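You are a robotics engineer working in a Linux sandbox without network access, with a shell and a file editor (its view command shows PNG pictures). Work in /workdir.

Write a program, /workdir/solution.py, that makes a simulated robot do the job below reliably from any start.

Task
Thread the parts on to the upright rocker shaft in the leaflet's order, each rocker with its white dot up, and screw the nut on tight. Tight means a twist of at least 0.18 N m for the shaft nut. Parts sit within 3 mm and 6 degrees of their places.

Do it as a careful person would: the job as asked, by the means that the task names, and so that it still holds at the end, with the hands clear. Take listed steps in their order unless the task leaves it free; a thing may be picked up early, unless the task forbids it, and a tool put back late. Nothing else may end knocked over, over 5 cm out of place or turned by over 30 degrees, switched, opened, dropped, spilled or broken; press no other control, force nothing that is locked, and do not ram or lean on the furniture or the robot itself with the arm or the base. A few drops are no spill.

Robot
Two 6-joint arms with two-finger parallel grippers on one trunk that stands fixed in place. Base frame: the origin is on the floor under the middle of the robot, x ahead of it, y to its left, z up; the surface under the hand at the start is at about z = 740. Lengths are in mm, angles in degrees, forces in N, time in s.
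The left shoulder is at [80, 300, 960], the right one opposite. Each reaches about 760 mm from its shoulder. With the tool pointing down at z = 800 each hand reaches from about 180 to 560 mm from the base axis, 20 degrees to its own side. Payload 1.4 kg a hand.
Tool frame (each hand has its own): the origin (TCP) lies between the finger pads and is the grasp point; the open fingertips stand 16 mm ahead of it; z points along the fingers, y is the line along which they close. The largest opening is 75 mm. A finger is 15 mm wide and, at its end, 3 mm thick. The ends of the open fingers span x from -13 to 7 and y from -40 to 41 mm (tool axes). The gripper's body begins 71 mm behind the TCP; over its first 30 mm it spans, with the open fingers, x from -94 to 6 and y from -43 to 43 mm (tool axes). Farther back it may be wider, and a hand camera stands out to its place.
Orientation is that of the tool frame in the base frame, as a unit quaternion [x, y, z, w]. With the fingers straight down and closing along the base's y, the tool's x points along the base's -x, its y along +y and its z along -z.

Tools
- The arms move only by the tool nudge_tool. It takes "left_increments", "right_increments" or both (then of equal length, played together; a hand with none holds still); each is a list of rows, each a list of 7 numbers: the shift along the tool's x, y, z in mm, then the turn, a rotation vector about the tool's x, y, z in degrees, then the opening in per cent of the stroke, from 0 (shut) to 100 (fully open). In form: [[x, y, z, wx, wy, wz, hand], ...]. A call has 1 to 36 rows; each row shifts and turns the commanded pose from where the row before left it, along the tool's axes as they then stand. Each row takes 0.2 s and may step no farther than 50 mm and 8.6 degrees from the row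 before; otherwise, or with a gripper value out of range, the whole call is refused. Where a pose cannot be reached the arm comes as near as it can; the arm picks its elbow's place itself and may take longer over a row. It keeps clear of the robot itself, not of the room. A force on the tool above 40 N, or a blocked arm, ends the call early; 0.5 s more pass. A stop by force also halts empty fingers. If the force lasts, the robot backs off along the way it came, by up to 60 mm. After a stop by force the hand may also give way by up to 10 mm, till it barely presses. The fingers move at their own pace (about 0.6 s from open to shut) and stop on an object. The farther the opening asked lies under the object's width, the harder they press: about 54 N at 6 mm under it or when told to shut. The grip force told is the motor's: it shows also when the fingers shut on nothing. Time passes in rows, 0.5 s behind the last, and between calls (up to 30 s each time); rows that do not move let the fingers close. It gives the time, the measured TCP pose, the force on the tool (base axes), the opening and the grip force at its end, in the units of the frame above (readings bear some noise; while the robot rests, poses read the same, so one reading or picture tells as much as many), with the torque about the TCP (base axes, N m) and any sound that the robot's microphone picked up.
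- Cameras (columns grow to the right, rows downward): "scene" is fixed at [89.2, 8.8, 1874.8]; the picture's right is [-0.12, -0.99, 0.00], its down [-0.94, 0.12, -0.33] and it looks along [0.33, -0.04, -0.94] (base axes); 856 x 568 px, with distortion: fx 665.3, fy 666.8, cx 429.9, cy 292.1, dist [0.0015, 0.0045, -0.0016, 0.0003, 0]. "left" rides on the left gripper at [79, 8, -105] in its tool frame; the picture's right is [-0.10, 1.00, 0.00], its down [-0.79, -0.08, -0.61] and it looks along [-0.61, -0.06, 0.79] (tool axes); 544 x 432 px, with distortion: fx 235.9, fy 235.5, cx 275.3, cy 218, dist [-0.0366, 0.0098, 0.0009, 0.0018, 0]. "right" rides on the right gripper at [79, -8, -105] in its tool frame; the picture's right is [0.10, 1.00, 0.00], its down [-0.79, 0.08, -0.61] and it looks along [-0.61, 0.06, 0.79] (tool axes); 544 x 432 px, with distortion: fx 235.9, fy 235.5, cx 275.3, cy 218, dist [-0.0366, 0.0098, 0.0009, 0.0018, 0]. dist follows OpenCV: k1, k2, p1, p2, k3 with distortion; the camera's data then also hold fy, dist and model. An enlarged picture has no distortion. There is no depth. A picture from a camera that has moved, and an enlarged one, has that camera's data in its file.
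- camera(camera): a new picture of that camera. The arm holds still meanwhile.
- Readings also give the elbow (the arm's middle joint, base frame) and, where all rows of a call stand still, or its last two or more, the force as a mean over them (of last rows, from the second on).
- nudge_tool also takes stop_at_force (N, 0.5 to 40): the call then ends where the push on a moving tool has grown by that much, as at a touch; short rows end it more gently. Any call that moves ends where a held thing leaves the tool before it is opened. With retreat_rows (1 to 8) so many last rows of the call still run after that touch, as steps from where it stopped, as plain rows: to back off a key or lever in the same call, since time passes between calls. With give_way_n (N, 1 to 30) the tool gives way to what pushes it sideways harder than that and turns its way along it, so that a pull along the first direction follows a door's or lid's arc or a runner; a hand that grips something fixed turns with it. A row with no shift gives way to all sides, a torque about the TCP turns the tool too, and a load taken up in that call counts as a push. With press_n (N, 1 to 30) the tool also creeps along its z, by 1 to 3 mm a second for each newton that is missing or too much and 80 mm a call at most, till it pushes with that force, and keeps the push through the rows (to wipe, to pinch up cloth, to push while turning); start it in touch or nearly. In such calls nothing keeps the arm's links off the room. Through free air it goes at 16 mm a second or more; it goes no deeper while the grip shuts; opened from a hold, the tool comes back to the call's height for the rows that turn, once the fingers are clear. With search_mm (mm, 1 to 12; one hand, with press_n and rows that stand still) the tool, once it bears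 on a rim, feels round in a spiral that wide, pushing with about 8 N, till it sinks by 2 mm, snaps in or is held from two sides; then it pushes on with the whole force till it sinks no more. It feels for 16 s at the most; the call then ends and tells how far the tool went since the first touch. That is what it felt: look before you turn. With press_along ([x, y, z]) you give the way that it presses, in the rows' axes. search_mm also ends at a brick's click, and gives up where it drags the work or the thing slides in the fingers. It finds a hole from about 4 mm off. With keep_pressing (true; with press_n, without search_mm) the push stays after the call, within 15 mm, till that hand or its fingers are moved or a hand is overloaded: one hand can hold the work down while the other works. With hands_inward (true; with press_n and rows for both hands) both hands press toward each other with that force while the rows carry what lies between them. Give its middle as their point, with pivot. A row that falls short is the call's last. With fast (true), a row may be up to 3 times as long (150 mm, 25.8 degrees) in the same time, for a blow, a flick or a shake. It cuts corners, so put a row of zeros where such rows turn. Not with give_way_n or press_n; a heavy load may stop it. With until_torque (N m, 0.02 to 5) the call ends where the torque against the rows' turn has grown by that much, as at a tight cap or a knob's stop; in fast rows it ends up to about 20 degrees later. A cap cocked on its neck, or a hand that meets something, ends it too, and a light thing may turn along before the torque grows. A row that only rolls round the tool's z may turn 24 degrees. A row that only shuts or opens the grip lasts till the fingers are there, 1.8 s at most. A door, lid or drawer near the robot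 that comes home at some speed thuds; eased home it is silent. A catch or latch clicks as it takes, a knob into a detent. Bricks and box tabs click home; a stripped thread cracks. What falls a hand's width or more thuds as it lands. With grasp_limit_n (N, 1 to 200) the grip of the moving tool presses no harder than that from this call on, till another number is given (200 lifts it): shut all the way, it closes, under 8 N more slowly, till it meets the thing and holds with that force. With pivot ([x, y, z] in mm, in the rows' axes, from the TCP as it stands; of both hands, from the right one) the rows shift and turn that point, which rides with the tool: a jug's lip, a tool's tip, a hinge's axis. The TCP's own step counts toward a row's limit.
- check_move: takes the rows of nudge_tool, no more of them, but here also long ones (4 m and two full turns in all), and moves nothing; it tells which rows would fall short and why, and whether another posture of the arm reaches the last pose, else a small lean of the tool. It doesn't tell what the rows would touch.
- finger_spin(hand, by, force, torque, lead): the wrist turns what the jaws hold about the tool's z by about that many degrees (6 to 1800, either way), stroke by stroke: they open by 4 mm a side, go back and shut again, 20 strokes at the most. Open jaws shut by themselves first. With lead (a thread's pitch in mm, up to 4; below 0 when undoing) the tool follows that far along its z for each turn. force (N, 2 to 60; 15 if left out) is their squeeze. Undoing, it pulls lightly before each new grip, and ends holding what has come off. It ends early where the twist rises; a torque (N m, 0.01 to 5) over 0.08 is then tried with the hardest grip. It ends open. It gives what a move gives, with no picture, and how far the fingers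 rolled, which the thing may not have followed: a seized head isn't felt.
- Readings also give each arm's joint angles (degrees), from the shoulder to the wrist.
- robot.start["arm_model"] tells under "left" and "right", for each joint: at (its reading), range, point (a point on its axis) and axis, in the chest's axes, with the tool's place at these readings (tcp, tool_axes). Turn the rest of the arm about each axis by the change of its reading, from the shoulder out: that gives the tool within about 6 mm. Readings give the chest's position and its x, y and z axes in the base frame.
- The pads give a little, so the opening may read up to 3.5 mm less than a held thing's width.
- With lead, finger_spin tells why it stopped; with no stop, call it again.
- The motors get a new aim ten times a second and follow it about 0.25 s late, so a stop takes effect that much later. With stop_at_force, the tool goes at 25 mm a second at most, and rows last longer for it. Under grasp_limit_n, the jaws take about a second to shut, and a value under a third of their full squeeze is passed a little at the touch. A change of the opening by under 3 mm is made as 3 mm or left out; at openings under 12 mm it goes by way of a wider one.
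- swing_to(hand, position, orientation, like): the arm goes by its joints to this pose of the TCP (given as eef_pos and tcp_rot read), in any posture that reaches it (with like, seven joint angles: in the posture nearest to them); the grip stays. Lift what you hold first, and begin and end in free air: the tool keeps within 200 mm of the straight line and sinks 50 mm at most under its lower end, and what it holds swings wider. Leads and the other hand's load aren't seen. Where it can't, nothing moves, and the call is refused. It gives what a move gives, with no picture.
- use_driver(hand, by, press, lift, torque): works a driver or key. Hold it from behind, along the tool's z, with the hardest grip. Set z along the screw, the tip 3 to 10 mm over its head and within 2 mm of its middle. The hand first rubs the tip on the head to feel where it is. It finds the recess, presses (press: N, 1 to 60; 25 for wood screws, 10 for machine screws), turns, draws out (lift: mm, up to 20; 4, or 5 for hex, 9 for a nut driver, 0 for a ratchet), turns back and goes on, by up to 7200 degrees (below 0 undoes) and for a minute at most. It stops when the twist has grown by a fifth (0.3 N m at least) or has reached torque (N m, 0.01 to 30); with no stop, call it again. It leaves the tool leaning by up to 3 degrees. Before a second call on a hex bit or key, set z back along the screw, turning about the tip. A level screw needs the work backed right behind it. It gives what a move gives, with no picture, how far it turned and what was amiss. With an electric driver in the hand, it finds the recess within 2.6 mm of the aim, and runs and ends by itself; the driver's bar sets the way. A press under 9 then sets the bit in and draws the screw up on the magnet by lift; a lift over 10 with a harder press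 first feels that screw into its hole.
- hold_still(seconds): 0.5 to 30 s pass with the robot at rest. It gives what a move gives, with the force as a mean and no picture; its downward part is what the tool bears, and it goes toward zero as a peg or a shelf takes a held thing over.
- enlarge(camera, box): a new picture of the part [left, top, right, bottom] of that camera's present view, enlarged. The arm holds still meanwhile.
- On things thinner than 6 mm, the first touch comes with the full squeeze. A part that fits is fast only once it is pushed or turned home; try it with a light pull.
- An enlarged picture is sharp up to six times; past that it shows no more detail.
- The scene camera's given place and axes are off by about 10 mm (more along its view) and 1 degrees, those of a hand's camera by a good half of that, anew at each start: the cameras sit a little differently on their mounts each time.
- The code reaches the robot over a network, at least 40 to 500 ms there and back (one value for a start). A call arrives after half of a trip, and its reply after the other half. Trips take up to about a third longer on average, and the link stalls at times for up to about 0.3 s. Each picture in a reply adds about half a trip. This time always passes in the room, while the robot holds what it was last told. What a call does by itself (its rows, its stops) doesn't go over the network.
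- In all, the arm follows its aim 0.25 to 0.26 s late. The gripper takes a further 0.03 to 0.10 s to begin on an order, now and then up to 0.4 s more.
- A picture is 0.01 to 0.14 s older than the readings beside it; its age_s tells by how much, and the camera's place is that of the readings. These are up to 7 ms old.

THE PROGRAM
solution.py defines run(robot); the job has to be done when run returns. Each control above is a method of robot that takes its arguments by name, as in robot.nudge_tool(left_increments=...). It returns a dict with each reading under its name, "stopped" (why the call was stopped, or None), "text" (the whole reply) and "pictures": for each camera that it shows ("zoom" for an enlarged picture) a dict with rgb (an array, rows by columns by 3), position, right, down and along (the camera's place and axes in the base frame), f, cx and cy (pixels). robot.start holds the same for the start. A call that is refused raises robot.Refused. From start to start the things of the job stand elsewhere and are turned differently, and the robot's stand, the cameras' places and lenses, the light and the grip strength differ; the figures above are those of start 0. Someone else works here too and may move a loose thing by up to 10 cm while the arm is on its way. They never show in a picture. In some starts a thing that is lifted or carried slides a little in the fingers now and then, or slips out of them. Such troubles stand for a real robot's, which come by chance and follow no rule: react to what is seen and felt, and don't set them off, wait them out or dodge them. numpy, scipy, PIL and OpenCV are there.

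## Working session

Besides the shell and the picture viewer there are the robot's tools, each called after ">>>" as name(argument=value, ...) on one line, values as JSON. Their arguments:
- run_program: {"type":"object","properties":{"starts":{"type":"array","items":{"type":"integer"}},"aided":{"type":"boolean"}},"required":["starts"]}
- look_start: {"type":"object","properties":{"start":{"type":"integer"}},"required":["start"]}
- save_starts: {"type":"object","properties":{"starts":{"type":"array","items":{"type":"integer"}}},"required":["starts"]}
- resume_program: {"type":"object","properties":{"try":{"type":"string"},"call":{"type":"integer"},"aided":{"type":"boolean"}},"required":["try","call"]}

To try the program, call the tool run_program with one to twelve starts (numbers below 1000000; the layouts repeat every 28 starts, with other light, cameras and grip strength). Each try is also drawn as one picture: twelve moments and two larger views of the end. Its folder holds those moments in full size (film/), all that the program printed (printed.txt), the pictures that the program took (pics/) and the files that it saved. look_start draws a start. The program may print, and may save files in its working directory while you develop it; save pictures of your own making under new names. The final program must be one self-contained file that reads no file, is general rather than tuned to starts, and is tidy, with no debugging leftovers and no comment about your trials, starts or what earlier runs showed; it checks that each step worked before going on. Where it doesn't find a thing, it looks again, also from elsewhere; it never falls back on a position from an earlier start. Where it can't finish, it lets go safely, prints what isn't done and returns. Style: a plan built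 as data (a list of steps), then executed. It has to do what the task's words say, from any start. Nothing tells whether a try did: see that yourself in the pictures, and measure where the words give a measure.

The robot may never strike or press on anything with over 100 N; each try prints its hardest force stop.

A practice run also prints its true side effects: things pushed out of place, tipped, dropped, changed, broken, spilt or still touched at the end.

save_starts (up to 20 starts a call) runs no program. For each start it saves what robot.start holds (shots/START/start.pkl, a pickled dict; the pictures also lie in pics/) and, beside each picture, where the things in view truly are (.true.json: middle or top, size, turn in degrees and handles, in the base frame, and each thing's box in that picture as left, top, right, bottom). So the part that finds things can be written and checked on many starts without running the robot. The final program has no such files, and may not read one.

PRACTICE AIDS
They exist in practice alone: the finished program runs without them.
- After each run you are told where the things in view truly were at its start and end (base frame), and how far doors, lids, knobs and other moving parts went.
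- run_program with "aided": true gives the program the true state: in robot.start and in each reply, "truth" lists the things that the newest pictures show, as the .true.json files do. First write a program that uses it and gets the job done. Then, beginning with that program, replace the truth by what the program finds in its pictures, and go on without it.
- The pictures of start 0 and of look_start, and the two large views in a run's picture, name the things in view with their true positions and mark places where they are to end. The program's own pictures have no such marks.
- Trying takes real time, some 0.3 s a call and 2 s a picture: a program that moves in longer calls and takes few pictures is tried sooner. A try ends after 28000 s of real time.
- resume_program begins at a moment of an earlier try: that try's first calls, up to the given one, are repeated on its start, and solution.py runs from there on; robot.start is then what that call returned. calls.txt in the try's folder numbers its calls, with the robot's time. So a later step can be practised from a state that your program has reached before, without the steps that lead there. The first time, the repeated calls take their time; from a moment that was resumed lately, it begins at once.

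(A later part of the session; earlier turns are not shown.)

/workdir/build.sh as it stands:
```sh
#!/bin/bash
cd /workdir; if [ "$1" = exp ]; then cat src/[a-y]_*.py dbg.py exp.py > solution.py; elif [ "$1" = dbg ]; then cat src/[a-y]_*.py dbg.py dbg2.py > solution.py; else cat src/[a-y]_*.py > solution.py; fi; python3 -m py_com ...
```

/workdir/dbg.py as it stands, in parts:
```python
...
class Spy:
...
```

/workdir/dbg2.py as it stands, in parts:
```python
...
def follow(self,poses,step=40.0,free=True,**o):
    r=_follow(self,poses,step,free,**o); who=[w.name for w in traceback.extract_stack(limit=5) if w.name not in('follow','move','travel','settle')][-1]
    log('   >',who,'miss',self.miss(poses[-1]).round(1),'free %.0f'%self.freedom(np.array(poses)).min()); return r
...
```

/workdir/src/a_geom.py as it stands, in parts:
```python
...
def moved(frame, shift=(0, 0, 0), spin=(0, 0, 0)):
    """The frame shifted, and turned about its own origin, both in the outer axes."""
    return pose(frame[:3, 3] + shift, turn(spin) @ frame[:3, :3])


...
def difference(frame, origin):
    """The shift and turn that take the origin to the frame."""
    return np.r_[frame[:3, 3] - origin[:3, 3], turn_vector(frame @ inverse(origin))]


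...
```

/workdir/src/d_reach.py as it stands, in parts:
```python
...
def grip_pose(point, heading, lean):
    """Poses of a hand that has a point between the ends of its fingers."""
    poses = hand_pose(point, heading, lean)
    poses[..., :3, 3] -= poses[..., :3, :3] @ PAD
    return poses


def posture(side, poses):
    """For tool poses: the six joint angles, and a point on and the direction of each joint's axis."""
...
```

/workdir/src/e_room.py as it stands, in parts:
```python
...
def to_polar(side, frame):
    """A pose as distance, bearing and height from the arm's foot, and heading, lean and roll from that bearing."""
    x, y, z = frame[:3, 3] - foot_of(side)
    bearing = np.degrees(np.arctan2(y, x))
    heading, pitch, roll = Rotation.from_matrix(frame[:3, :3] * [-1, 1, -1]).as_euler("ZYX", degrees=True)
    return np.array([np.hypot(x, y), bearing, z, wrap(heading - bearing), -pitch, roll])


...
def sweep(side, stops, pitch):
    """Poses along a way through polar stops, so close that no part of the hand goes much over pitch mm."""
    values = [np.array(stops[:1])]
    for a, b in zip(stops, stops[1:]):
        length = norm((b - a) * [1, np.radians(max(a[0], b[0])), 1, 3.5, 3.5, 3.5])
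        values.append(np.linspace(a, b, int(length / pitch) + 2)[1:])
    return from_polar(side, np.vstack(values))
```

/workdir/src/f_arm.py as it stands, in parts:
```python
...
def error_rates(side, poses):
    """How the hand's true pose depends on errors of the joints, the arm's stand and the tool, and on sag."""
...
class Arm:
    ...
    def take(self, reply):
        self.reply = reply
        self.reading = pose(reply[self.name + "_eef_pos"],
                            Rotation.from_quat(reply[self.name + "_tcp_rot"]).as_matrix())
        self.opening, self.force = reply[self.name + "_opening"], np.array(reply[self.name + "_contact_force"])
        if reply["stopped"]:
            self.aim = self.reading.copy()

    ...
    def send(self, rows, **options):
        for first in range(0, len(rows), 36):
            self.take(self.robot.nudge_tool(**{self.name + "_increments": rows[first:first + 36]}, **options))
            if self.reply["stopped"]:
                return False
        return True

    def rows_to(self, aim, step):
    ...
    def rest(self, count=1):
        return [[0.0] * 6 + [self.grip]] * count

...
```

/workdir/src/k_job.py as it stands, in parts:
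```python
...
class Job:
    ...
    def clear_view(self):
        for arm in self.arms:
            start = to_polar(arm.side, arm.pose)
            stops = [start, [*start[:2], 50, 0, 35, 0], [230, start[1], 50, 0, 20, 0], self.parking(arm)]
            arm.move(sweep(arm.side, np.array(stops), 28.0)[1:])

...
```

```bash
cd /workdir && cat src/g_chart.py src/h_kinds.py src/i_bench.py src/j_plan.py
```

```text
# ---------------------------------------------------------------- the bench from above

CELL = 2.0
CELLS = np.stack(np.broadcast_arrays(*np.mgrid[60:960:CELL, -900:560:CELL], TABLE + 8), -1)


def cell_of(points):
    cells = np.round((np.asarray(points)[..., :2] - CELLS[0, 0, :2]) / CELL).astype(int)
    return tuple(np.moveaxis(np.clip(cells, 0, np.array(CELLS.shape[:2]) - 1), -1, 0))


def tones(rgb):
    """Redness, yellowness and brightness, on scales where wood varies by less than one."""
    red, green, blue = np.moveaxis(np.log(rgb.astype(np.float32) + 10), -1, 0)
    return np.stack([(red - green) / 0.095, (green - blue) / 0.13, (red + green + blue) / 1.5], -1)


def largest(mask):
    labels, _ = ndimage.label(mask)
    return labels == np.bincount(labels[mask], minlength=2).argmax()


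def depth(mask):
    return ndimage.distance_transform_edt(mask) * CELL


def filled(cells):
    """A mask of the convex hull of some cells."""
    hull = cv2.convexHull(np.stack(cells[::-1], -1).astype(np.int32))
    return cv2.fillConvexPoly(np.zeros(CELLS.shape[:2], np.uint8), hull, 1) > 0


def thinned(points, gap):
    kept = []
    while len(points):
        kept.append(points[0])
        points = points[norm(points - points[0]) > gap]
    return np.array(kept).reshape(-1, 3)


class Chart:
    """Where a picture shows bare wood, and where something lies on it."""

    def __init__(self, picture):
        pixels = picture.project(CELLS)
        self.seen = picture.shows(pixels)
        colour = tones(sample(cv2.GaussianBlur(picture.rgb, (0, 0), 0.5), pixels))
        middle = self.seen & (norm((CELLS[..., :2] - [450, -150]) / [200, 350]) < 1)
        warm = colour[middle & (colour[..., 1] > np.percentile(colour[middle][:, 1], 50))]
        wood = largest(self.seen & (norm((colour - np.median(warm, 0)) * [1, 1, 0.7]) < 1.3))
        for _ in range(3):
            weight = cv2.GaussianBlur(wood.astype(np.float32), (0, 0), 10)
            usual = cv2.GaussianBlur(colour * wood[..., None], (0, 0), 10) / (weight[..., None] + 1e-6)
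            wood = self.seen & (weight > 0.02) & (norm(colour - usual) < 1)
            wood &= largest(ndimage.binary_dilation(wood, iterations=5))
        labels, _ = ndimage.label(ndimage.binary_opening(wood, iterations=2))
        self.wood = (labels > 0) & (np.bincount(labels.ravel())[labels] * CELL ** 2 > 450)
        self.top = depth(filled(np.nonzero(self.wood))) > 25
        self.known = np.zeros_like(self.wood)
        self.eye = picture.frame[:3, 3]

    def under(self, points):
        """The cells that these points hide."""
        sight = points - self.eye
        return cell_of(self.eye + sight * (CELLS[0, 0, 2] - self.eye[2]) / np.minimum(sight[..., 2:], -1))

    def account_for(self, corners):
        """Leaves what lies behind the convex hull of these corners out of the lumps and walls."""
        self.known |= filled(self.under(corners))

    def lumps(self, least, most):
        """(place, half width) of the things on the wood whose half width lies in this range; lines don't count."""
        girths = cv2.GaussianBlur(depth(~(self.wood | self.known)), (0, 0), 1)
        peaks = (girths == ndimage.maximum_filter(girths, 11)) & self.seen & (girths >= least) & (girths <= most)
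        found = []
        for place, girth in sorted(zip(CELLS[peaks] - 8 * UP, girths[peaks]), key=lambda lump: -lump[1]):
            ring = girths[cell_of(place + ring_points(16 + girth, 0, (16 + girth) * np.pi / 18.1)[0])]
            if np.minimum(ring[:18], ring[18:]).max() < girth - 1.8 and all(norm(place - p) > 15 for p, _ in found):
                found.append((place, girth))
        return found

    def walls(self):
        """Places along the borders of the large things that stand on the bench."""
        inward = depth(depth(~(self.wood | self.known)) < 24)
        return thinned(CELLS[self.top & (inward > 13) & (inward < 16)], 20) - 8 * UP

    def clearings(self):
        """Places with bare wood all round, the widest first."""
        width = depth(self.wood)
        wide = width > 46
        return thinned(CELLS[wide][np.argsort(-width[wide])], 55) - 8 * UP


# ---------------------------------------------------------------- the parts

class Kind:
    """A kind of part.

    height and width are its hub's, and the fingers take it at grip_height. They come from one of its sides (headings
    from its own x; none for a round part). balls cover what juts out. Its paint, at the points named, differs from
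    wood in redness and yellowness by amounts within tint. A fit counts from the quality least.
    """

    def __init__(self, name, shape, height, width, grip_height, least, paint, tint, sides=(), balls=(), dot=None):
        self.name, self.height, self.width, self.grip_height = name, height, width, grip_height
        self.solids, self.least, self.sides, self.dot = placed(shape, np.eye(4)), least, sides, dot
        self.paint, self.tint = np.array(paint, float), np.array(tint, float)
        self.balls = np.array([(0, 0, height / 2, width / 2 + 1), *balls], float)
        lows, highs = self.balls[:, :2] - self.balls[:, 3:], self.balls[:, :2] + self.balls[:, 3:]
        self.corners = box((*lows.min(0), 0), (*highs.max(0), height)).corners

    def balls_at(self, frame):
        return np.c_[carry(frame, self.balls[:, :3]), self.balls[:, 3]]

    def coloured_right(self, picture, frame):
        wood = frame[:3, 3] * [1, 1, 0] + TABLE * UP + ring_points(48, 0, 5)[0]
        paint, wood = (tone_at(picture, points)[:2] for points in (carry(frame, self.paint), wood))
        return ((paint - wood > self.tint[:, 0]) & (paint - wood < self.tint[:, 1])).all()

    def dot_shows(self, picture, frame):
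        if self.dot is None:
            return True
        dot, paint = (tone_at(picture, carry(frame, p)) for p in (self.dot + ring_points(1.5, 0, 1)[0], self.paint))
        return dot[2] - paint[2] > 0.5


def tone_at(picture, points):
    return np.median(tones(sample(picture.rgb, picture.project(points))), 0)


def rocker_kind(name, nose, tint):
    paint = [(-14, 3, 12), (-14, -3, 12), (-18, 0, 12), (-17, 3, 12), (-17, -3, 12)]
    balls = [(18, 0, 7, 9), (nose, 0, 7, 8), (-26, 6, 7, 8), (-26, -6, 7, 8)]
    return Kind(name, rocker(nose), 14, 25, 9.5, 0.45, paint, tint, (0, 180), balls, (12 + nose * 0.22, 0.4, 12))


GREY = [(-3.4, 0.2), (-3.2, -0.7)]
INLET = rocker_kind("blue inlet rocker", 32, [(-20, -1.4), (-20, -1.8)])
EXHAUST = rocker_kind("red exhaust rocker", 36, [(0.2, 20), (-4, 0.5)])
PEDESTAL = Kind("pedestal", pedestal(), 18, 27.2, 13.5, 0.40, [(x, y, 18) for x in (-5, 0, 5) for y in (-17, -22)],
                GREY, (90, -90), [(x, -26, 9, 10) for x in (-17, 0, 17)])
SPRING = Kind("spring", spring(), 20, 21.3, 13.5, 0.45, ring_points(9, 19.5, 4)[0], [(-30, -1.8), (-1.4, 9)])
COLLAR = Kind("collar", collar(), 8, 25.8, 7.3, 0.68, ring_points(10.2, 8, 4)[0], GREY)
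NUT = Kind("nut", nut(), 14, 28.6, 10.3, 0.42, ring_points(10, 14, 4)[0], [(-3, 3), (1.0, 20)])
KINDS = [INLET, EXHAUST, PEDESTAL, SPRING, COLLAR, NUT]


class Part:
    def __init__(self, kind, frame):
        self.kind, self.frame = kind, frame

    @property
    def balls(self):
        return self.kind.balls_at(self.frame)

    @property
    def corners(self):
        return carry(self.frame, self.kind.corners)

    @property
    def solids(self):
        return [(solid, self.frame @ frame) for solid, frame in self.kind.solids]


def best_fit(picture, solids, guesses, reach, doubt, screens=(), pitch=1.2):
    """Tries all the guesses roughly, and the likeliest ones closely."""
    fits = []
    for _, rough in search(picture, solids, guesses, reach, screens, 1.0, 2 * pitch, keep=4):
        turned = [moved(rough, spin=UP * angle) for angle in (-4, -2, 0, 2, 4)]
        (_, start), = search(picture, solids, turned, 2.5, screens, 4.0, 1.3 * pitch)
        fits.append(refine([picture], solids, start, doubt, screens, pitch=pitch))
    return max(fits, key=lambda fit: fit.quality)


def identify(picture, place, screens=()):
    """The part that lies near a place on the bench, or None."""
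    found = [(0.0, None)]
    for kind in KINDS:
        guesses = [level(place, yaw) for yaw in (range(0, 360, 10) if kind.sides else [0])]
        fit = best_fit(picture, kind.solids, guesses, 25, spread(20, 20, 0, 0, 0, 20), screens)
        if kind.coloured_right(picture, fit.frame) and kind.dot_shows(picture, fit.frame):
            merit = (fit.quality - kind.least) * (3 if kind.sides else 1)
            found.append((merit, Part(kind, on_table(fit.frame, picture))))
    return max(found, key=lambda pair: pair[0])[1]


def on_table(frame, picture):
    """The frame moved along the line of sight to the height of the bench, and made level."""
    sight = frame[:3, 3] - picture.frame[:3, 3]
    return level(frame[:3, 3] + sight * (TABLE - frame[2, 3]) / sight[2], yaw_of(frame))


# ---------------------------------------------------------------- the bench

FIXTURE = placed(plate() + shaft(), np.eye(4))
SLAB = box((-50, -40, 0), (50, 40, 19)).corners
ROD = box((-12, -12, 0), (12, 12, TIP)).corners
STAND = box((-300, -450, 0), (150, 450, 860))
CUPBOARD = box((-1200, 40, -TABLE), (-390, 900, 1200)).corners     # in the plate's frame


def columns(places, radius, height):
    """Balls that fill upright columns on these places."""
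    return np.array([[x, y, TABLE + z, radius] for x, y, _ in places
                     for z in np.arange(radius, height, 1.5 * radius)]).reshape(-1, 4)


class Bench:
    """What is known of the plate with its stack, of the loose parts, and of what else is in the way."""

    def __init__(self, robot):
        self.robot, self.correction = robot, np.eye(4)
        self.plate = self.whole = self.top = None
        self.stack, self.parts, self.strangers, self.walls, self.clearings = [], [], [], [], []

    @property
    def seat(self):
        """How high over the bench the next part comes to sit."""
        return SEAT + sum(part.kind.height for part in self.stack)

    def on_shaft(self, height):
        return moved(self.plate, height * UP)

    def away(self, frame):
        """How far a thing is from the shaft."""
        return norm(frame[:2, 3] - self.plate[:2, 3])

    def overview(self):
        shot = self.robot.camera(camera="scene")["pictures"]["scene"]
        self.whole = Picture(shot, self.correction @ camera_pose(shot))
        return self.whole

    def picture(self, points, margin):
        shot = zoom(self.robot, "scene", self.whole, points, margin, 6.0)
        return Picture(shot, self.correction @ camera_pose(shot))

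    def find_plate(self):
        """Finds the plate, and from its upright shaft how the scene camera is tilted."""
        chart = Chart(self.overview())
        for sizes in ((24, 55), (7, 24)):
            for place, _ in sorted(chart.lumps(*sizes), key=lambda lump: norm(lump[0][:2])):
                picture = self.picture([place, place + TIP * UP], 70)
                guesses = [level(place, yaw) for yaw in range(0, 180, 10)]
                rough = best_fit(picture, FIXTURE, guesses, 45, spread(25, 25, 12, 1, 1, 20), pitch=2.0).frame
                fit = locate(picture, FIXTURE, level(rough[:3, 3], yaw_of(rough)), spread(3, 3, 12, 1, 1, 2), (), 40)
                if fit.quality > 0.56:
                    upright = turn_vector(level(UP, yaw_of(fit.frame)) @ inverse(fit.frame))
                    picture.frame = swung(picture.frame, picture.frame[:3, 3], upright)
                    found = on_table(swung(fit.frame, picture.frame[:3, 3], upright), picture)
                    self.correction = found @ inverse(fit.frame) @ self.correction
                    self.plate = moved(found, spin=UP * 180 * (found[:2, 1] @ found[:2, 3] < 0))
                    return
        raise Trouble("the plate with the shaft is not to be seen")

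    def chart(self, picture):
        chart = Chart(picture)
        for corners in [carry(self.plate, SLAB), carry(self.plate, ROD)] + [part.corners for part in self.stack]:
            chart.account_for(corners)
        return chart

    def survey(self):
        """Brings the list of loose things up to date from the scene camera."""
        chart = self.chart(self.overview())
        self.parts = [part for part in self.parts if chart.wood[chart.under(part.balls[:, :3])].mean() < 0.3]
        self.strangers = [place for place in self.strangers if not chart.wood[cell_of(place)]]
        self.note_lumps(chart, self.picture)
        self.walls, self.top = chart.walls(), chart.top
        self.clearings = [place for place in chart.clearings() if 120 < norm(place - self.plate[:3, 3]) < 290]

    def note_lumps(self, chart, closer):
        """Looks closely at each lump that is new."""
        for part in self.parts:
            chart.account_for(part.corners)
        picture = None
        for place, _ in chart.lumps(7, 24):
            known = [*self.strangers, *(ball[:3] for part in self.parts for ball in part.balls)]
            if norm(place - self.plate[:3, 3]) > 520 or any(norm(place[:2] - other[:2]) < 14 for other in known):
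                continue
            if picture is None or not picture.shows(picture.project(place + ring_points(50, 0, 30)[0])).all():
                picture = closer([place], 55)
            part = identify(picture, place, placed(shaft(), self.plate))
            if part is None:
                self.strangers.append(place)
            elif all(norm(part.frame[:3, 3] - other.frame[:3, 3]) > 15 for other in self.parts):
                self.parts.append(part)

    def find_on_stack(self, kind, yaws=range(0, 360, 10)):
        """The fit, in a picture of the scene camera, of a part that may be on top of the stack."""
        seat = self.on_shaft(self.seat)
        picture = self.picture([seat[:3, 3]], 55)
        guesses = [moved(seat, spin=UP * yaw) for yaw in (yaws if kind.sides else [0])]
        return picture, best_fit(picture, kind.solids, guesses, 5, spread(1, 1, 3, 0.5, 0.5, 20),
                                 placed(shaft(), self.plate))

    def room(self, without=None, stack=True):
        slab = carry(self.plate, list(itertools.product(range(-40, 41, 16), range(-30, 31, 15), [7])))
        balls = [np.c_[slab, np.full(len(slab), 11)], columns(self.strangers, 16, 60), columns(self.walls, 10, 140)]
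        balls += [part.balls for part in self.parts if part is not without]
        if stack:
            balls += [columns([self.plate[:3, 3]], 8, TIP)] + [part.balls for part in self.stack]
        return Room(balls, [STAND, Block(carry(self.plate, CUPBOARD), drawn=False)])


# ---------------------------------------------------------------- choosing holds

HOVER, BACK_OFF, WIDE, SPARE = 55.0, 55.0, 48.0, 15.0
OVER_TIP = TIP + 25
LEAN_HEIGHT = TIP - 55      # a part can go down so far before the hand has to lean clear of the shaft
LOW_LEAN = 60
Hold = namedtuple("Hold", "arm slant lean askew")
Course = namedtuple("Course", "merit first last lean drop")
Choice = namedtuple("Choice", "merit how part hold goal")


def ease(arm, poses, room, opening):
    """For each row of poses the reach and the room that there is to spare; under zero it cannot be done."""
    spare = np.minimum(arm.freedom(poses.reshape(-1, 4, 4)).reshape(len(poses), -1).min(1), SPARE)
    able = spare > 0
    if able.any():
        gaps = room.clearance(arm.side, poses[able].reshape(-1, 4, 4), opening).reshape(able.sum(), -1).min(1)
        spare[able] = np.minimum(spare[able], 1.5 * gaps - 1.5)
    return spare


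def backed_off(poses):
    return poses @ pose((0, 0, -BACK_OFF))


def holds_of(sides, arms, leans=range(5, 51, 5)):
    slants = [(side + off, abs(off)) for side in sides for off in range(-24, 25, 8)]
    return [Hold(arm, slant, lean, askew) for arm in arms for lean in leans
            for slant, askew in slants or [(slant, 0) for slant in range(0, 360, 15)]]


def hand_on(frame, height, slant, lean):
    """The pose of a hand with its fingertips at this height on a part's axis."""
    return grip_pose(frame[:3, 3] + height * UP, yaw_of(frame) + slant, lean)


def bench_ease(holds, frame, height, opening, room):
    """How well each hold can come down on a part that lies on the bench in this pose."""
    merits = np.zeros(len(holds))
    for arm in {hold.arm for hold in holds}:
        chosen = [number for number, hold in enumerate(holds) if hold.arm is arm]
        slants, leans, askew = np.array([holds[number][1:] for number in chosen], float).T
        poses = np.repeat(hand_on(frame, height, slants, leans)[:, None], 3, 1)
        poses[..., 2, 3] += [0, 20, HOVER]
        spare = ease(arm, poses, room, opening)
        merits[chosen] = np.minimum(spare, spare / (1 + ((leans - 30) / 40) ** 2 + (askew / 40) ** 2))
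    return merits


def best_course(bench, room, kind, hold):
    """The best headings and lean with which a hold takes a part over the tip and down to its seat."""
    arm, seat = hold.arm, bench.seat
    if hold.askew > (8 if kind is PEDESTAL else 16):
        return Course(-1, 0, 0, 0, 0)
    bearing = to_polar(arm.side, bench.plate)[1]
    if kind.sides:
        last = bearing + wrap(yaw_of(bench.plate) + hold.slant - bearing)
        headings = [(first, last) for first in np.linspace(last, bearing, 4)]
    else:
        headings = [(heading, heading) for heading in bearing + np.arange(-45, 46, 15)]
    leans = [hold.lean] * (seat >= LEAN_HEIGHT) + [LOW_LEAN] * (kind not in (COLLAR, NUT))
    ways = [(*pair, lean, drop) for pair in headings for lean in leans for drop in ([0] if bench.stack else [0, 7, 14])]
    middle, swing = max(LEAN_HEIGHT, seat + 3), 42 * (kind is NUT)
    stops = np.array([[(OVER_TIP, first, hold.lean), (middle, first + swing, hold.lean), (middle, first - swing, lean),
                       (middle, last, lean), (seat + drop, last, lean)] for first, last, lean, drop in ways])
    poses = grip_pose(bench.plate[:3, 3] + (stops[..., :1] + kind.grip_height) * UP, stops[..., 1], stops[..., 2])
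    merits = ease(arm, np.concatenate([poses, backed_off(poses[:, -1:])], 1), room, kind.width + 14)
    merits /= [1 + abs(first - last) / 400 + drop / 10 + (lean != leans[0]) for first, last, lean, drop in ways]
    return Course(merits.max(), *ways[merits.argmax()])


def best_pick(parts, picks, goals):
    """The merit, the part and the number of the hold that suits both the picking and what follows."""
    merits = np.minimum(picks, goals)
    merits *= 1 + 0.01 * (picks + goals) * (merits > 0)
    which, number = np.unravel_index(merits.argmax(), merits.shape)
    return merits.max(), parts[which], number


def relays(bench, parts, holds, picks, goals):
    """Choices that lay a part down in a clearing, once or twice, to take it from there with a better hold."""
    kind, room = parts[0].kind, bench.room()
    places = [level(place, yaw) for place in bench.clearings[:14] for yaw in range(0, 360, 30 if kind.sides else 90)]
    eases = np.array([bench_ease(holds, place, kind.grip_height, WIDE, room) for place in places])
    for _ in range(2 if places else 0):
        onward = np.minimum(eases, goals).max(1, keepdims=True)
        worth = np.minimum(eases, onward) * (1 + 0.005 * np.maximum(eases + onward, 0))
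        goals = worth.max(0)
        merit, part, number = best_pick(parts, picks, goals)
        yield Choice(0.25 * merit, "lay", part, holds[number], places[worth[:, number].argmax()])
        goals = 0.25 * goals


def slides(bench, part, holds):
    """Choices that slide a part, with the fingertips in its bore, to where it is easier to take."""
    kind, room = part.kind, bench.room(without=part)
    hooks = holds_of((), {hold.arm for hold in holds}, (30, 40, 50))
    at_start = bench_ease(hooks, part.frame, kind.height + 1, 0, room)
    for shift in np.vstack([ring_points(length, 0, length / 2)[0] for length in (45, 90)]):
        frames = [moved(part.frame, share * shift) for share in np.linspace(0, 1, 12)]
        gaps = [room.gap(kind.balls_at(frame)) for frame in frames]
        if min(gaps) > min(gaps[0], 4) - 0.3 and bench.top[cell_of(frames[-1][:3, 3])] and bench.away(frames[-1]) > 90:
            merits = np.min([at_start] + [bench_ease(hooks, f, kind.height + 1, 0, room) for f in frames[5::6]], 0)
            after = bench_ease(holds, frames[-1], kind.grip_height, WIDE, room).max()
            merit = min(merits.max(), max(after, 0.1)) * (1 + 0.01 * after) / (25 + 0.05 * norm(shift))
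            yield Choice(merit, "slide", part, hooks[merits.argmax()], frames[-1])


def choose(bench, arms, parts):
    """What to do next with one of these parts: take it to the shaft, or first lay or slide it elsewhere."""
    kind, room = parts[0].kind, bench.room(stack=False)
    holds = holds_of(kind.sides, arms)
    keys = [hold if kind.sides else hold._replace(slant=0) for hold in holds]
    courses = {key: best_course(bench, room, kind, key) for key in set(keys)}
    goals = np.array([courses[key].merit for key in keys])
    picks = np.array([bench_ease(holds, part.frame, kind.grip_height, WIDE, bench.room(part)) for part in parts])
    merit, part, number = best_pick(parts, picks, goals)
    choices = [Choice(merit, "take", part, holds[number], courses[keys[number]])]
    if merit < 4:
        choices += relays(bench, parts, holds, picks, goals)
    if max(choice.merit for choice in choices) < 0.5:
        choices += [choice for part in parts for choice in slides(bench, part, holds)]
    best = max(choices, key=lambda choice: choice.merit)
    if best.merit <= 0:
        raise Trouble(f"no hand can take a {kind.name} from where it lies")
    return best
```

```bash
cd /workdir && cat src/k_job.py dbg.py dbg2.py dev.py
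```

```text
# ---------------------------------------------------------------- the job

PLATE_VIEWS = [(0, 170, 170, 10), (-40, 150, 230, 25), (40, 150, 230, 25), (0, 110, 245, 35)]
FULL, LIGHT, GUIDING, TURNING = 200, 6, 15, 30     # grips, N
PITCH, TIGHT = 1.5, 0.25


def steps_between(start, end, pitch):
    return np.linspace(start, end, int(np.max(np.abs(np.subtract(end, start)) / pitch)) + 2)[1:]


class Job:
    def __init__(self, robot):
        self.robot, self.bench = robot, Bench(robot)
        self.arms = [Arm(robot, name) for name in SIDES]

    # -- getting ready

    def clear_view(self):
        for arm in self.arms:
            start = to_polar(arm.side, arm.pose)
            stops = [start, [*start[:2], 50, 0, 35, 0], [230, start[1], 50, 0, 20, 0], self.parking(arm)]
            arm.move(sweep(arm.side, np.array(stops), 28.0)[1:])

    @staticmethod
    def parking(arm):
        return np.array([230, 80 * arm.side, 50, 0, 20, 0])

    def park(self, arm):
        spot = from_polar(arm.side, self.parking(arm))[0]
        if norm(arm.miss(spot)[:3]) > 50:
            arm.travel(spot, self.bench.room())

    def find_shaft(self):
        self.bench.find_plate()
        self.bench.survey()

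    def calibrate_arms(self):
        for arm in self.arms:
            self.calibrate(arm)
            self.park(arm)

    def calibrate(self, arm):
        """Looks at the plate and its shaft from several sides to learn how far the arm's readings are off."""
        plate, room = self.bench.plate, self.bench.room()
        corners = carry(plate, np.vstack([SLAB, ROD]))
        sightings = 0
        for slant, distance, height, lean in PLATE_VIEWS:
            heading = to_polar(arm.side, plate)[1] + slant
            places = [plate[:3, 3] + turn(UP * heading) @ [-distance - more, 0, height] for more in range(0, 200, 20)]
            views = hand_pose(places, heading, lean)
            views = views[ease(arm, views[:, None], room, 75) > 6]
            if len(views) and arm.route(views[0], room) is not None:
                arm.travel(views[0], room)
                if sightings < 2:
                    arm.calibrate_camera()
                exact = spread(*np.zeros(6))
                sightings += arm.find(arm.view(corners, exact), FIXTURE, plate, exact, 0.45, (), 60) is not None
        if not sightings:
            raise Trouble(f"the {arm.name} hand's camera does not find the plate")

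    def make_room(self):
        """Slides parts that lie hard by the shaft into the open before the stack stands in the way."""
        for part in [part for part in self.bench.parts if self.bench.away(part.frame) < 70]:
            choices = slides(self.bench, part, holds_of(part.kind.sides, self.arms))
            choice = max(choices, key=lambda choice: choice.merit, default=None)
            if choice and choice.merit > 0:
                self.slide(choice)
                self.bench.survey()

    # -- on the bench

    def come_down(self, choice, height, opening):
        """Brings the fingertips on to the axis of a loose part, looking at it twice on the way."""
        part, (arm, slant, lean, _) = choice.part, choice.hold
        kind, room = part.kind, self.bench.room(without=part)
        arm.open_to(WIDE, grasp_limit_n=FULL)
        arm.travel(hand_on(part.frame, height + HOVER, slant, lean), self.bench.room())
        self.bench.parts.remove(part)
        for above, doubt in ((16, spread(6, 6, 0.5, 0.3, 0.3, 3)), (0, spread(1, 1, 0.5, 0.3, 0.3, 1))):
            picture = arm.view(part.corners, doubt)
            frame = arm.find(picture, kind.solids, part.frame, doubt, kind.least)
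            if frame is None or not kind.coloured_right(picture, frame):
                raise Trouble(f"the {kind.name} is not where it lay")
            part.frame = level(frame[:3, 3], yaw_of(frame if kind.sides else part.frame))
            if bench_ease([choice.hold], part.frame, height, opening, room)[0] < -4:
                raise Trouble(f"the {kind.name} lies otherwise than it did")
            if arm.opening > opening + 5:
                arm.open_to(opening)
            arm.move([hand_on(part.frame, height + above, slant, lean)], 10.0)
        arm.settle(hand_on(part.frame, height, slant, lean))

    def pick(self, choice):
        arm, kind = choice.hold.arm, choice.part.kind
        self.come_down(choice, kind.grip_height, WIDE)
        held = inverse(arm.pose) @ choice.part.frame
        held[1, 3] = -held[1, 2] * kind.grip_height
        arm.open_to(0)
        if not kind.width - 5 < arm.opening < kind.width + 3:
            raise Trouble(f"the fingers have not got the {kind.name} by its hub")
        arm.load = Part(kind, held)
        arm.move([moved(arm.pose, HOVER * UP)], 12.0)
        self.check_load(arm)

    @staticmethod
    def check_load(arm):
        if arm.opening < arm.load.kind.width - 8:
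            raise Trouble(f"the {arm.load.kind.name} has left the fingers")

    def see_load(self, arm, doubt, also=(), screens=()):
        """Measures how the part sits in the hand; gives the picture, which takes in some more points."""
        self.check_load(arm)
        picture = arm.picture(np.vstack([carry(arm.pose, arm.load.corners), *also]), 10)
        expected = arm.pose @ arm.load.frame
        fit = locate(picture, arm.load.kind.solids, expected, doubt, arm.hand_solids() + list(screens), 40)
        if fit.quality < 0.3:
            raise Trouble(f"the {arm.load.kind.name} is not to be made out in the hand")
        arm.load.frame = inverse(arm.pose) @ fit.frame
        return picture

    @staticmethod
    def bearing_at(arm, frame):
        """The pose of the hand that has its load in this pose."""
        return frame @ inverse(arm.load.frame)

    def lay_down(self, arm, place):
        arm.travel(self.bearing_at(arm, moved(place, HOVER * UP)), self.bench.room())
        self.see_load(arm, spread(3, 2, 3, 3, 6, 4))
        arm.move([self.bearing_at(arm, moved(place, 6 * UP))], 12.0)
        arm.move([self.bearing_at(arm, moved(place, -1 * UP))], 3.0, free=False)
        self.let_go(arm, WIDE)
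        arm.move([moved(arm.pose, HOVER * UP)], 12.0)

    @staticmethod
    def let_go(arm, opening):
        arm.load = None
        arm.open_to(opening)

    def lay(self, choice):
        self.pick(choice)
        self.lay_down(choice.hold.arm, choice.goal)
        self.park(choice.hold.arm)

    def slide(self, choice):
        part, (arm, slant, lean, _) = choice.part, choice.hold
        self.come_down(choice, part.kind.height + 1, 0)
        end = level([*choice.goal[:2, 3], part.frame[2, 3]], yaw_of(part.frame))
        arm.move([hand_on(frame, part.kind.height + 1, slant, lean) for frame in
                  (pose(place, end[:3, :3]) for place in steps_between(part.frame[:3, 3], end[:3, 3], 8))], 10.0)
        arm.move([moved(arm.pose, HOVER * UP)], 10.0)
        self.park(arm)

    def fetch(self, kind):
        """Gets a part of this kind into a hand, in a hold that can take it to its seat."""
        for _ in range(6):
            self.bench.survey()
            parts = [part for part in self.bench.parts if part.kind is kind]
            if not parts:
                self.bench.strangers = []
                raise Trouble(f"no {kind.name} is to be seen")
            choice = choose(self.bench, self.arms, parts)
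            if choice.how == "take":
                self.pick(choice)
                return choice.hold, choice.goal
            getattr(self, choice.how)(choice)
        raise Trouble(f"no good hold on a {kind.name} was found")

    # -- on the shaft

    def see_shaft(self, arm, height, doubt):
        """Measures the load and, about this height, the shaft; gives the place of the shaft's foot as it seems."""
        bench = self.bench
        centre = bench.on_shaft(height)
        below = [moved(centre, rise * UP)[:3, 3] for rise in (-45, 0)]
        picture = self.see_load(arm, doubt, below, placed(shaft(), bench.plate))
        solids = placed(shaft(bench.seat), bench.plate)
        if height < bench.seat + 40:
            solids += bench.stack[-1].solids if bench.stack else placed(plate(), bench.plate)
        solids = [(solid, inverse(centre) @ frame) for solid, frame in solids]
        screens = arm.hand_solids() + Part(arm.load.kind, arm.pose @ arm.load.frame).solids
        frame = arm.find(picture, solids, centre, spread(*np.zeros(6)), 0.3, screens, 8)
        if frame is None:
            raise Trouble("the shaft is not to be made out")
        return frame[:3, 3] - height * UP

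    def aim_at_tip(self, arm, heading):
        """Brings the load just over the tip; gives its pose there, taken down to the shaft's foot."""
        foot = self.bench.plate[:3, 3]
        arm.travel(self.bearing_at(arm, level(foot + OVER_TIP * UP, self.yaw_for(arm, heading))), self.bench.room())
        for height, doubt in ((9, spread(3, 2, 3, 3, 6, 4)), (3, spread(1, 1, 1, 1, 1, 1))):
            foot = self.see_shaft(arm, TIP, doubt)
            target = self.bearing_at(arm, level(foot + (TIP + height) * UP, self.yaw_for(arm, heading)))
            if arm.freedom(target[None])[0] < -4:
                raise Trouble(f"the {arm.load.kind.name} has turned in the fingers")
            arm.move([target], 6.0)
        arm.settle(target, 0.9)
        return level(foot, self.yaw_for(arm, heading))

    @staticmethod
    def yaw_for(arm, heading):
        """The yaw that the load has when it is level and the hand has this heading."""
        return heading + 90 - np.degrees(np.arctan2(arm.load.frame[1, 1], arm.load.frame[1, 0]))

    def lower(self, arm, foot, height, step, slack):
        """Takes the load down the shaft to a height, and checks that it has got there."""
        target = self.bearing_at(arm, moved(foot, height * UP))
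        start = arm.pose[2, 3] - target[2, 3]
        arm.move([moved(target, rise * UP) for rise in steps_between(start, 0, step)], step + 3, free=False)
        if arm.miss(target)[2] < -slack:
            arm.move([moved(target, 0.8 * arm.miss(target)[2] * UP)], step + 3, free=False)
        self.check_load(arm)
        if arm.miss(target)[2] < -slack:
            raise Trouble(f"the {arm.load.kind.name} does not go down the shaft")

    def lean_back(self, arm, frame, lean):
        """Lets the load, which the shaft keeps level, turn between the fingers while the hand leans further."""
        start = self.bearing_at(arm, frame)
        centre = frame[:3, 3] + arm.load.kind.grip_height * UP
        angles = steps_between(0, to_polar(arm.side, start)[4] - lean, 3.0)
        poses = [swung(start, centre, start[:3, 1] * angle) for angle in angles]
        arm.open_to(0, grasp_limit_n=LIGHT)
        arm.move(poses, 7.0, free=False)
        arm.load.frame = inverse(poses[-1]) @ frame
        arm.open_to(0, grasp_limit_n=GUIDING)

    def swing(self, arm, frame, angle):
        arm.move([self.bearing_at(arm, moved(frame, spin=UP * part)) for part in steps_between(0, angle, 5.0)],
                 12.0, free=False)

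    def leave_seat(self, arm):
        self.let_go(arm, arm.load.kind.width + 14)
        arm.move([backed_off(arm.pose)], 10.0)
        self.park(arm)

    def thread(self, kind):
        bench = self.bench
        (arm, _, lean, _), course = self.fetch(kind)
        foot = self.aim_at_tip(arm, course.first)
        self.lower(arm, foot, TIP - 9, 3.0, 5.0)
        middle = max(LEAN_HEIGHT, bench.seat + 3)
        self.lower(arm, foot, middle, 4.0, 6.0)
        if course.lean != lean:
            self.lean_back(arm, moved(foot, middle * UP), course.lean)
        if kind.sides:
            self.swing(arm, moved(foot, middle * UP), wrap(yaw_of(bench.plate) - yaw_of(foot)))
            foot = level(foot[:3, 3], yaw_of(bench.plate))
        if middle > bench.seat + 16:
            self.lower(arm, foot, bench.seat + 16, 10.0, 8.0)
            foot = level(self.see_shaft(arm, bench.seat, spread(2, 1, 2, 2, 3, 2)), yaw_of(foot))
        self.lower(arm, foot, bench.seat + course.drop + 0.5, 4.0, 6.0)
        self.leave_seat(arm)
        bench.overview()
        picture, fit = bench.find_on_stack(kind)
        bench.stack.append(Part(kind, level(bench.on_shaft(bench.seat)[:3, 3], yaw_of(fit.frame))))

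    def screw_on(self, kind):
        bench = self.bench
        (arm, _, lean, _), course = self.fetch(kind)
        foot = self.aim_at_tip(arm, course.first)
        self.lower(arm, foot, TIP - 6, 2.0, 5.0)
        headings = course.first + np.arange(-60, 61, 3.0)
        reach = arm.freedom(grip_pose(foot[:3, 3] + (TIP + 3) * UP, headings, lean))
        low, high = headings[reach > 1][[0, -1]]
        self.swing(arm, moved(foot, (TIP - 7) * UP), low - course.first)
        height = TIP - 7
        self.let_go(arm, 44)
        for _ in range(30):
            centre = foot[:3, 3] + (height + kind.grip_height) * UP
            way = grip_pose(centre, steps_between(low, high, 7.5), lean)
            arm.move(way, 16.0)
            arm.settle(way[-1], 1.5, 2)
            arm.open_to(0, grasp_limit_n=TURNING)
            free = arm.follow(grip_pose(centre - UP, steps_between(high, low, 5.0), lean), 12.0, free=False,
                              until_torque=TIGHT)
            arm.open_to(44)
            height = max(bench.seat, height - PITCH * (high - low) / 360)
            if not free and height < bench.seat + 2:
                break
        arm.move([backed_off(arm.pose)], 10.0)
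        self.park(arm)

    # -- when a step fails

    def recover(self):
        for arm in self.arms:
            if arm.load and arm.opening > 10 and self.bench.away(arm.pose) > 30:
                self.lay_down(arm, level(self.bench.clearings[0], self.yaw_for(arm, to_polar(arm.side, level(self.bench.clearings[0]))[1])))
            self.let_go(arm, WIDE)
            if self.bench.away(arm.pose) < 30:
                arm.move([backed_off(arm.pose)], 10.0)
            elif arm.pose[2, 3] < TABLE + HOVER:
                arm.move([moved(arm.pose, HOVER * UP)], 10.0)
            self.park(arm)


PLAN = [("clear the scene camera's view", Job.clear_view),
        ("find the shaft", Job.find_shaft),
        ("calibrate the arms", Job.calibrate_arms),
        ("make room round the shaft", Job.make_room),
        *((f"thread on a {kind.name}", functools.partial(Job.thread, kind=kind))
          for kind in [INLET, PEDESTAL, EXHAUST, SPRING] * 2 + [INLET, PEDESTAL, EXHAUST, COLLAR]),
        ("screw the nut on tight", functools.partial(Job.screw_on, kind=NUT))]


def run(robot):
    job = Job(robot)
    for number, (name, step) in enumerate(PLAN):
        for _ in range(2):
            try:
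                step(job)
                break
            except Trouble as trouble:
                print(f"{name}: {trouble}")
                job.recover()
        else:
            print("Not done:", ", ".join(name for name, _ in PLAN[number:]))
            return


# ---- debugging aids (development only)
import pickle, time
np.set_printoptions(precision=2,suppress=True,linewidth=220)
def draw(pic,solids,T,screens=(),im=None,col=(0,255,0),pitch=1.2):
    P,_=outline(solids,carry(inverse(T),pic.frame[:3,3]),pitch,[(s,inverse(T)@f) for s,f in screens]); uv=pic.project(carry(T,P))
    if im is None: im=(255*(pic.rgb[:,:,::-1]/255.)**.65).astype(np.uint8).copy()
    for u,v in uv[pic.shows(uv)]: cv2.circle(im,(int(round(u)),int(round(v))),0,col,-1)
    return im
_n=[0]
def save(im,name):
    _n[0]+=1; cv2.imwrite(f'd{_n[0]:03d}_{name}.png',im)
class Spy:
    def __init__(s,r): s.r=r; s.start=r.start; s.Refused=r.Refused; s.n=0; s.f=open('log.txt','w'); s.rec=[]; s.keys=set(r.start)
    def __getattr__(s,k):
        def call(**kw):
            o=getattr(s.r,k)(**kw); s.n+=1
            if k=='nudge_tool':
                h='left' if 'left_increments' in kw else 'right'
                s.f.write(f"{s.n} t{o['time']} {h} rows{len(kw[h+'_increments'])} g{kw[h+'_increments'][-1][6]:.0f} { {a:b for a,b in kw.items() if 'incr' not in a} } pos{o[h+'_eef_pos']} o{o[h+'_opening']} gf{o[h+'_gripper_force']} F{o[h+'_contact_force']} T{o[h+'_torque']} heard={o.get('heard')} stop={o['stopped']}\n")
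                s.rec.append((s.n,h,kw,{a:b for a,b in o.items() if a not in('pictures','truth')}))
                extra={a:b for a,b in o.items() if a not in s.keys and a not in('heard','stopped','text') and 'mean force' not in a and 'allow a turn' not in a}
                if extra: s.f.write(f"# extra {extra}\n")
            else: s.f.write(f"{s.n} {k} {kw}\n")
            if o.get('truth'): s.truth=o['truth']
            s.f.flush(); return o
        return call


# ---- tracing (development only)
import traceback
_spy=[None]
def log(*a):
    _spy[0].f.write('   '*0+' '.join(str(x) for x in a)+'\n'); _spy[0].f.flush()
_locate=locate
def locate(picture,solids,prior,doubt,screens=(),tries=24,pitch=1.0):
    t=time.process_time(); fit=_locate(picture,solids,prior,doubt,screens,tries,pitch)
    who=traceback.extract_stack(limit=4); who=[w.name for w in who if w.name not in('locate','find','wrapped')][-1]
    log(f'# fit d{_n[0]+1:03d} {who} q{fit.quality:.2f} d',difference(fit.frame,prior).round(1),'sd',np.sqrt(np.diag(doubt)).round(1),f'cpu{time.process_time()-t:.1f}')
    im=draw(picture,solids,fit.frame,screens); _n[0]+=1; cv2.imwrite(f'd{_n[0]:03d}_{who}.jpg',im); return fit
_choose=choose
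def choose(bench,arms,parts):
    t=time.process_time(); c=_choose(bench,arms,parts)
    log('## choice',c.how,c.part.kind.name,c.part.frame[:2,3].round(),round(yaw_of(c.part.frame)),c.hold.arm.name,c.hold[1:],f'm{c.merit:.1f}',tuple(np.round(c.goal,1).tolist()) if c.how=='take' else (c.goal[:2,3].round(),round(yaw_of(c.goal))),f'cpu{time.process_time()-t:.1f}'); return c
_identify=identify
def identify(picture,place,screens=()):
    p=_identify(picture,place,screens); log('## lump',place[:2],p and (p.kind.name,p.frame[:2,3].round(),round(yaw_of(p.frame)))); return p
_fos=Bench.find_on_stack
def fos(self,kind,*a):
    pic,fit=_fos(self,kind,*a); log(f'## stack d{_n[0]+1:03d}',kind.name,f'q{fit.quality:.2f}',difference(fit.frame,self.on_shaft(self.seat)).round(1),'colour',kind.coloured_right(pic,fit.frame),'dot',kind.dot_shows(pic,fit.frame))
    _n[0]+=1; cv2.imwrite(f'd{_n[0]:03d}_stack.jpg',draw(pic,kind.solids,fit.frame,placed(shaft(),self.plate)))
    T=getattr(_spy[0],'truth',None)
    if T: log('## truth',[(t['name'][:3],t['centre'][2],t['yaw'],t.get('tilt')) for t in T if norm(np.array(t['centre'][:2])-self.plate[:2,3])<45 and t['centre'][2]>760])
    return pic,fit
Bench.find_on_stack=fos
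_follow=Arm.follow
def follow(self,poses,step=40.0,free=True,**o):
    r=_follow(self,poses,step,free,**o); who=[w.name for w in traceback.extract_stack(limit=5) if w.name not in('follow','move','travel','settle')][-1]
    log('   >',who,'miss',self.miss(poses[-1]).round(1),'free %.0f'%self.freedom(np.array(poses)).min()); return r
Arm.follow=follow
_cc=Arm.calibrate_camera
def cc(self):
    _cc(self); log('## mount',round(self.mount_quality,2),difference(self.mount,self.told_mount))
Arm.calibrate_camera=cc
_run=run
def run(robot):
    _spy[0]=Spy(robot); t=time.process_time()
    try: _run(_spy[0])
    except Exception: traceback.print_exc(limit=-4)
    pickle.dump(({a:b for a,b in robot.start.items() if a!='pictures'},_spy[0].rec),open('rec.pkl','wb'))
    print('calls',_spy[0].n,'cpu',round(time.process_time()-t))
import glob,pickle,json,sys,time
for f in sorted(glob.glob('/workdir/src/[a-y]_*.py')): exec(compile(open(f).read(),f,'exec'))
np.set_printoptions(precision=2,suppress=True,linewidth=200)
def draw(pic,solids,T,k=2,screens=(),gamma=.6,crop=True,im=None,col=(0,255,0),pitch=1.0):
    P,_=outline(solids,carry(inverse(T),pic.frame[:3,3]),pitch,[(s,inverse(T)@f) for s,f in screens]); uv=pic.project(carry(T,P))
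    if im is None:
        im=(255*(pic.rgb[:,:,::-1]/255.)**gamma).astype(np.uint8); im=cv2.resize(im,None,fx=k,fy=k,interpolation=cv2.INTER_CUBIC)
    for u,v in uv[pic.shows(uv)]: cv2.circle(im,(int(round((u+.5)*k-.5)),int(round((v+.5)*k-.5))),1 if k>1 else 0,col,-1)
    if crop and pic.shows(uv).any():
        uv=uv[pic.shows(uv)]; a=np.maximum(uv.min(0)-12,0)*k; b=(uv.max(0)+12)*k; im=im[int(a[1]):int(b[1]),int(a[0]):int(b[0])]
    return im
def sheet(ims,out='/workdir/view/a.png',W=1700):
    rows=[[]]
    for im in ims:
        if sum(i.shape[1] for i in rows[-1])+im.shape[1]>W and rows[-1]: rows.append([])
        rows[-1].append(im[:,:W])
    o=[]
    for r in rows:
        H=max(i.shape[0] for i in r); x=np.hstack([np.pad(i,((0,H-i.shape[0]),(0,0),(0,0))) for i in r]); o.append(np.pad(x,((0,0),(0,W-x.shape[1]),(0,0))))
    cv2.imwrite(out,np.vstack(o))
def load(s): return pickle.load(open(f'/workdir/shots/{s}/start.pkl','rb'))
def truth(s,c='scene'): return json.load(open(f'/workdir/shots/{s}/pics/000_{c}.true.json'))['things']
SH={'exhaust rocker':(rocker(36),(3.5,0)),'inlet rocker':(rocker(32),(1.5,0)),'shaft pedestal':(pedestal(),(0,-9)),'end collar':(collar(),(0,0)),'shaft nut':(nut(),(0,0)),'spacer spring':(spring(),(0,0))}
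def tpose(t): return level([*t['centre'][:2],740],t['yaw'])@pose(-np.r_[SH[t['name']][1],0])
def tplate(s):
    if s%28==23: return level([340,-370,740],-135)
    c=[t['centre'] for t in truth(s%28) if t['name']=='new spacer'][0]; return level([c[0]+60,c[1]+370,740],-90)
def shot(path):
    d=json.load(open(path.replace('.png','.json'))); d['rgb']=cv2.imread(path)[:,:,::-1]; return d
def scatter(x,y,c=None,title='',size=(480,300),yr=None):
    x,y=np.array(x,float),np.array(y,float); W,H=size; im=np.full((H,W,3),255,np.uint8); x0,x1=x.min(),x.max()+1e-9; y0,y1=yr or (y.min(),y.max()+1e-9)
    X=lambda v:int(40+(v-x0)/(x1-x0)*(W-50)); Y=lambda v:int(H-20-(v-y0)/(y1-y0)*(H-40))
    for v in np.linspace(y0,y1,7): cv2.line(im,(40,Y(v)),(W,Y(v)),(220,220,220)); cv2.putText(im,f'{v:.1f}',(0,Y(v)+4),0,.38,(0,0,0))
    for v in np.linspace(x0,x1,5): cv2.putText(im,f'{v:.1f}',(X(v)-22,H-4),0,.38,(0,0,0))
    for i in range(len(x)):
        t=0 if c is None else float(np.clip(c[i],-1,1)); cv2.circle(im,(X(x[i]),Y(y[i])),2,(int(128-127*t),int(150*(1-abs(t))),int(128+127*t)),-1)
    cv2.putText(im,title,(50,14),0,.5,(0,0,0)); return im
```

```bash
cd /workdir && cat > exp.py <<'EOF'
def run(robot):
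    spy=Spy(robot); job=Job(spy); arm=job.arms[0]; out={}
    job.clear_view()
    def q(T): return posture(arm.side,T)[0]
    signs=np.array([-arm.side,1,1,1,arm.side,-arm.side])
    def jmove(dq,n,rest=1):
        rows=[]
        for _ in range(n):
            t=error_rates(arm.side,arm.aim)[:,:6]@(signs*np.array(dq)/n); rows+=arm.rows_to(moved(arm.aim,t[:3],t[3:]),49)
        arm.send(rows+arm.rest(rest)); return q(arm.aim)-q(arm.reading)
    for name,P in (('near',[330,20,-20,0,25,0]),('far',[560,20,0,0,40,0])):
        way=sweep(arm.side,np.array([to_polar(arm.side,arm.pose),P]),28.)[1:]
        arm.follow(way,free=False); print(name,q(arm.reading))
        for n in (1,2,5,15):
            for s in (1,-1,1,-1):
                l=jmove(np.full(6,2.5*s)*[1,1,1,-1,1,1],n); 
                arm.take(spy.hold_still(seconds=2)); print(n,s,l,q(arm.aim)-q(arm.reading)-l)
        for s in (1,-1):
            for i in range(12):
                q0=q(arm.reading); l=jmove(np.full(6,0.2*s)*[1,1,1,-1,1,1],1); print('step',s,l,q(arm.reading)-q0)
    # body probe
    way=sweep(arm.side,np.array([to_polar(arm.side,arm.pose),[330,0,-60,0,25,0]]),28.)[1:]; arm.follow(way,free=False)
    res=[]
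    for y in (0,100,200,300,400):
      for z in (755,850):
        for h,l in ((0,10),(0,30),(0,50),(-40,30),(40,30)):
            xs=np.arange(420,140,-8.); T=grip_pose(np.c_[xs,0*xs+y,0*xs+z],h,l); a=arm.aim.copy(); rows=[]
            for t in T:
                c=difference(t,a); b=a[:3,:3].T; rows.append([*(b@c[:3]).tolist(),*(b@c[3:]).tolist(),100.]); a=t
            o=spy.check_move(left_increments=rows); res.append((y,z,h,l,T,{k:v for k,v in o.items() if k!='pictures'}))
    pickle.dump(res,open('body.pkl','wb')); print(res[6][-1])
EOF
./build.sh exp
```

```text
(no output)
```

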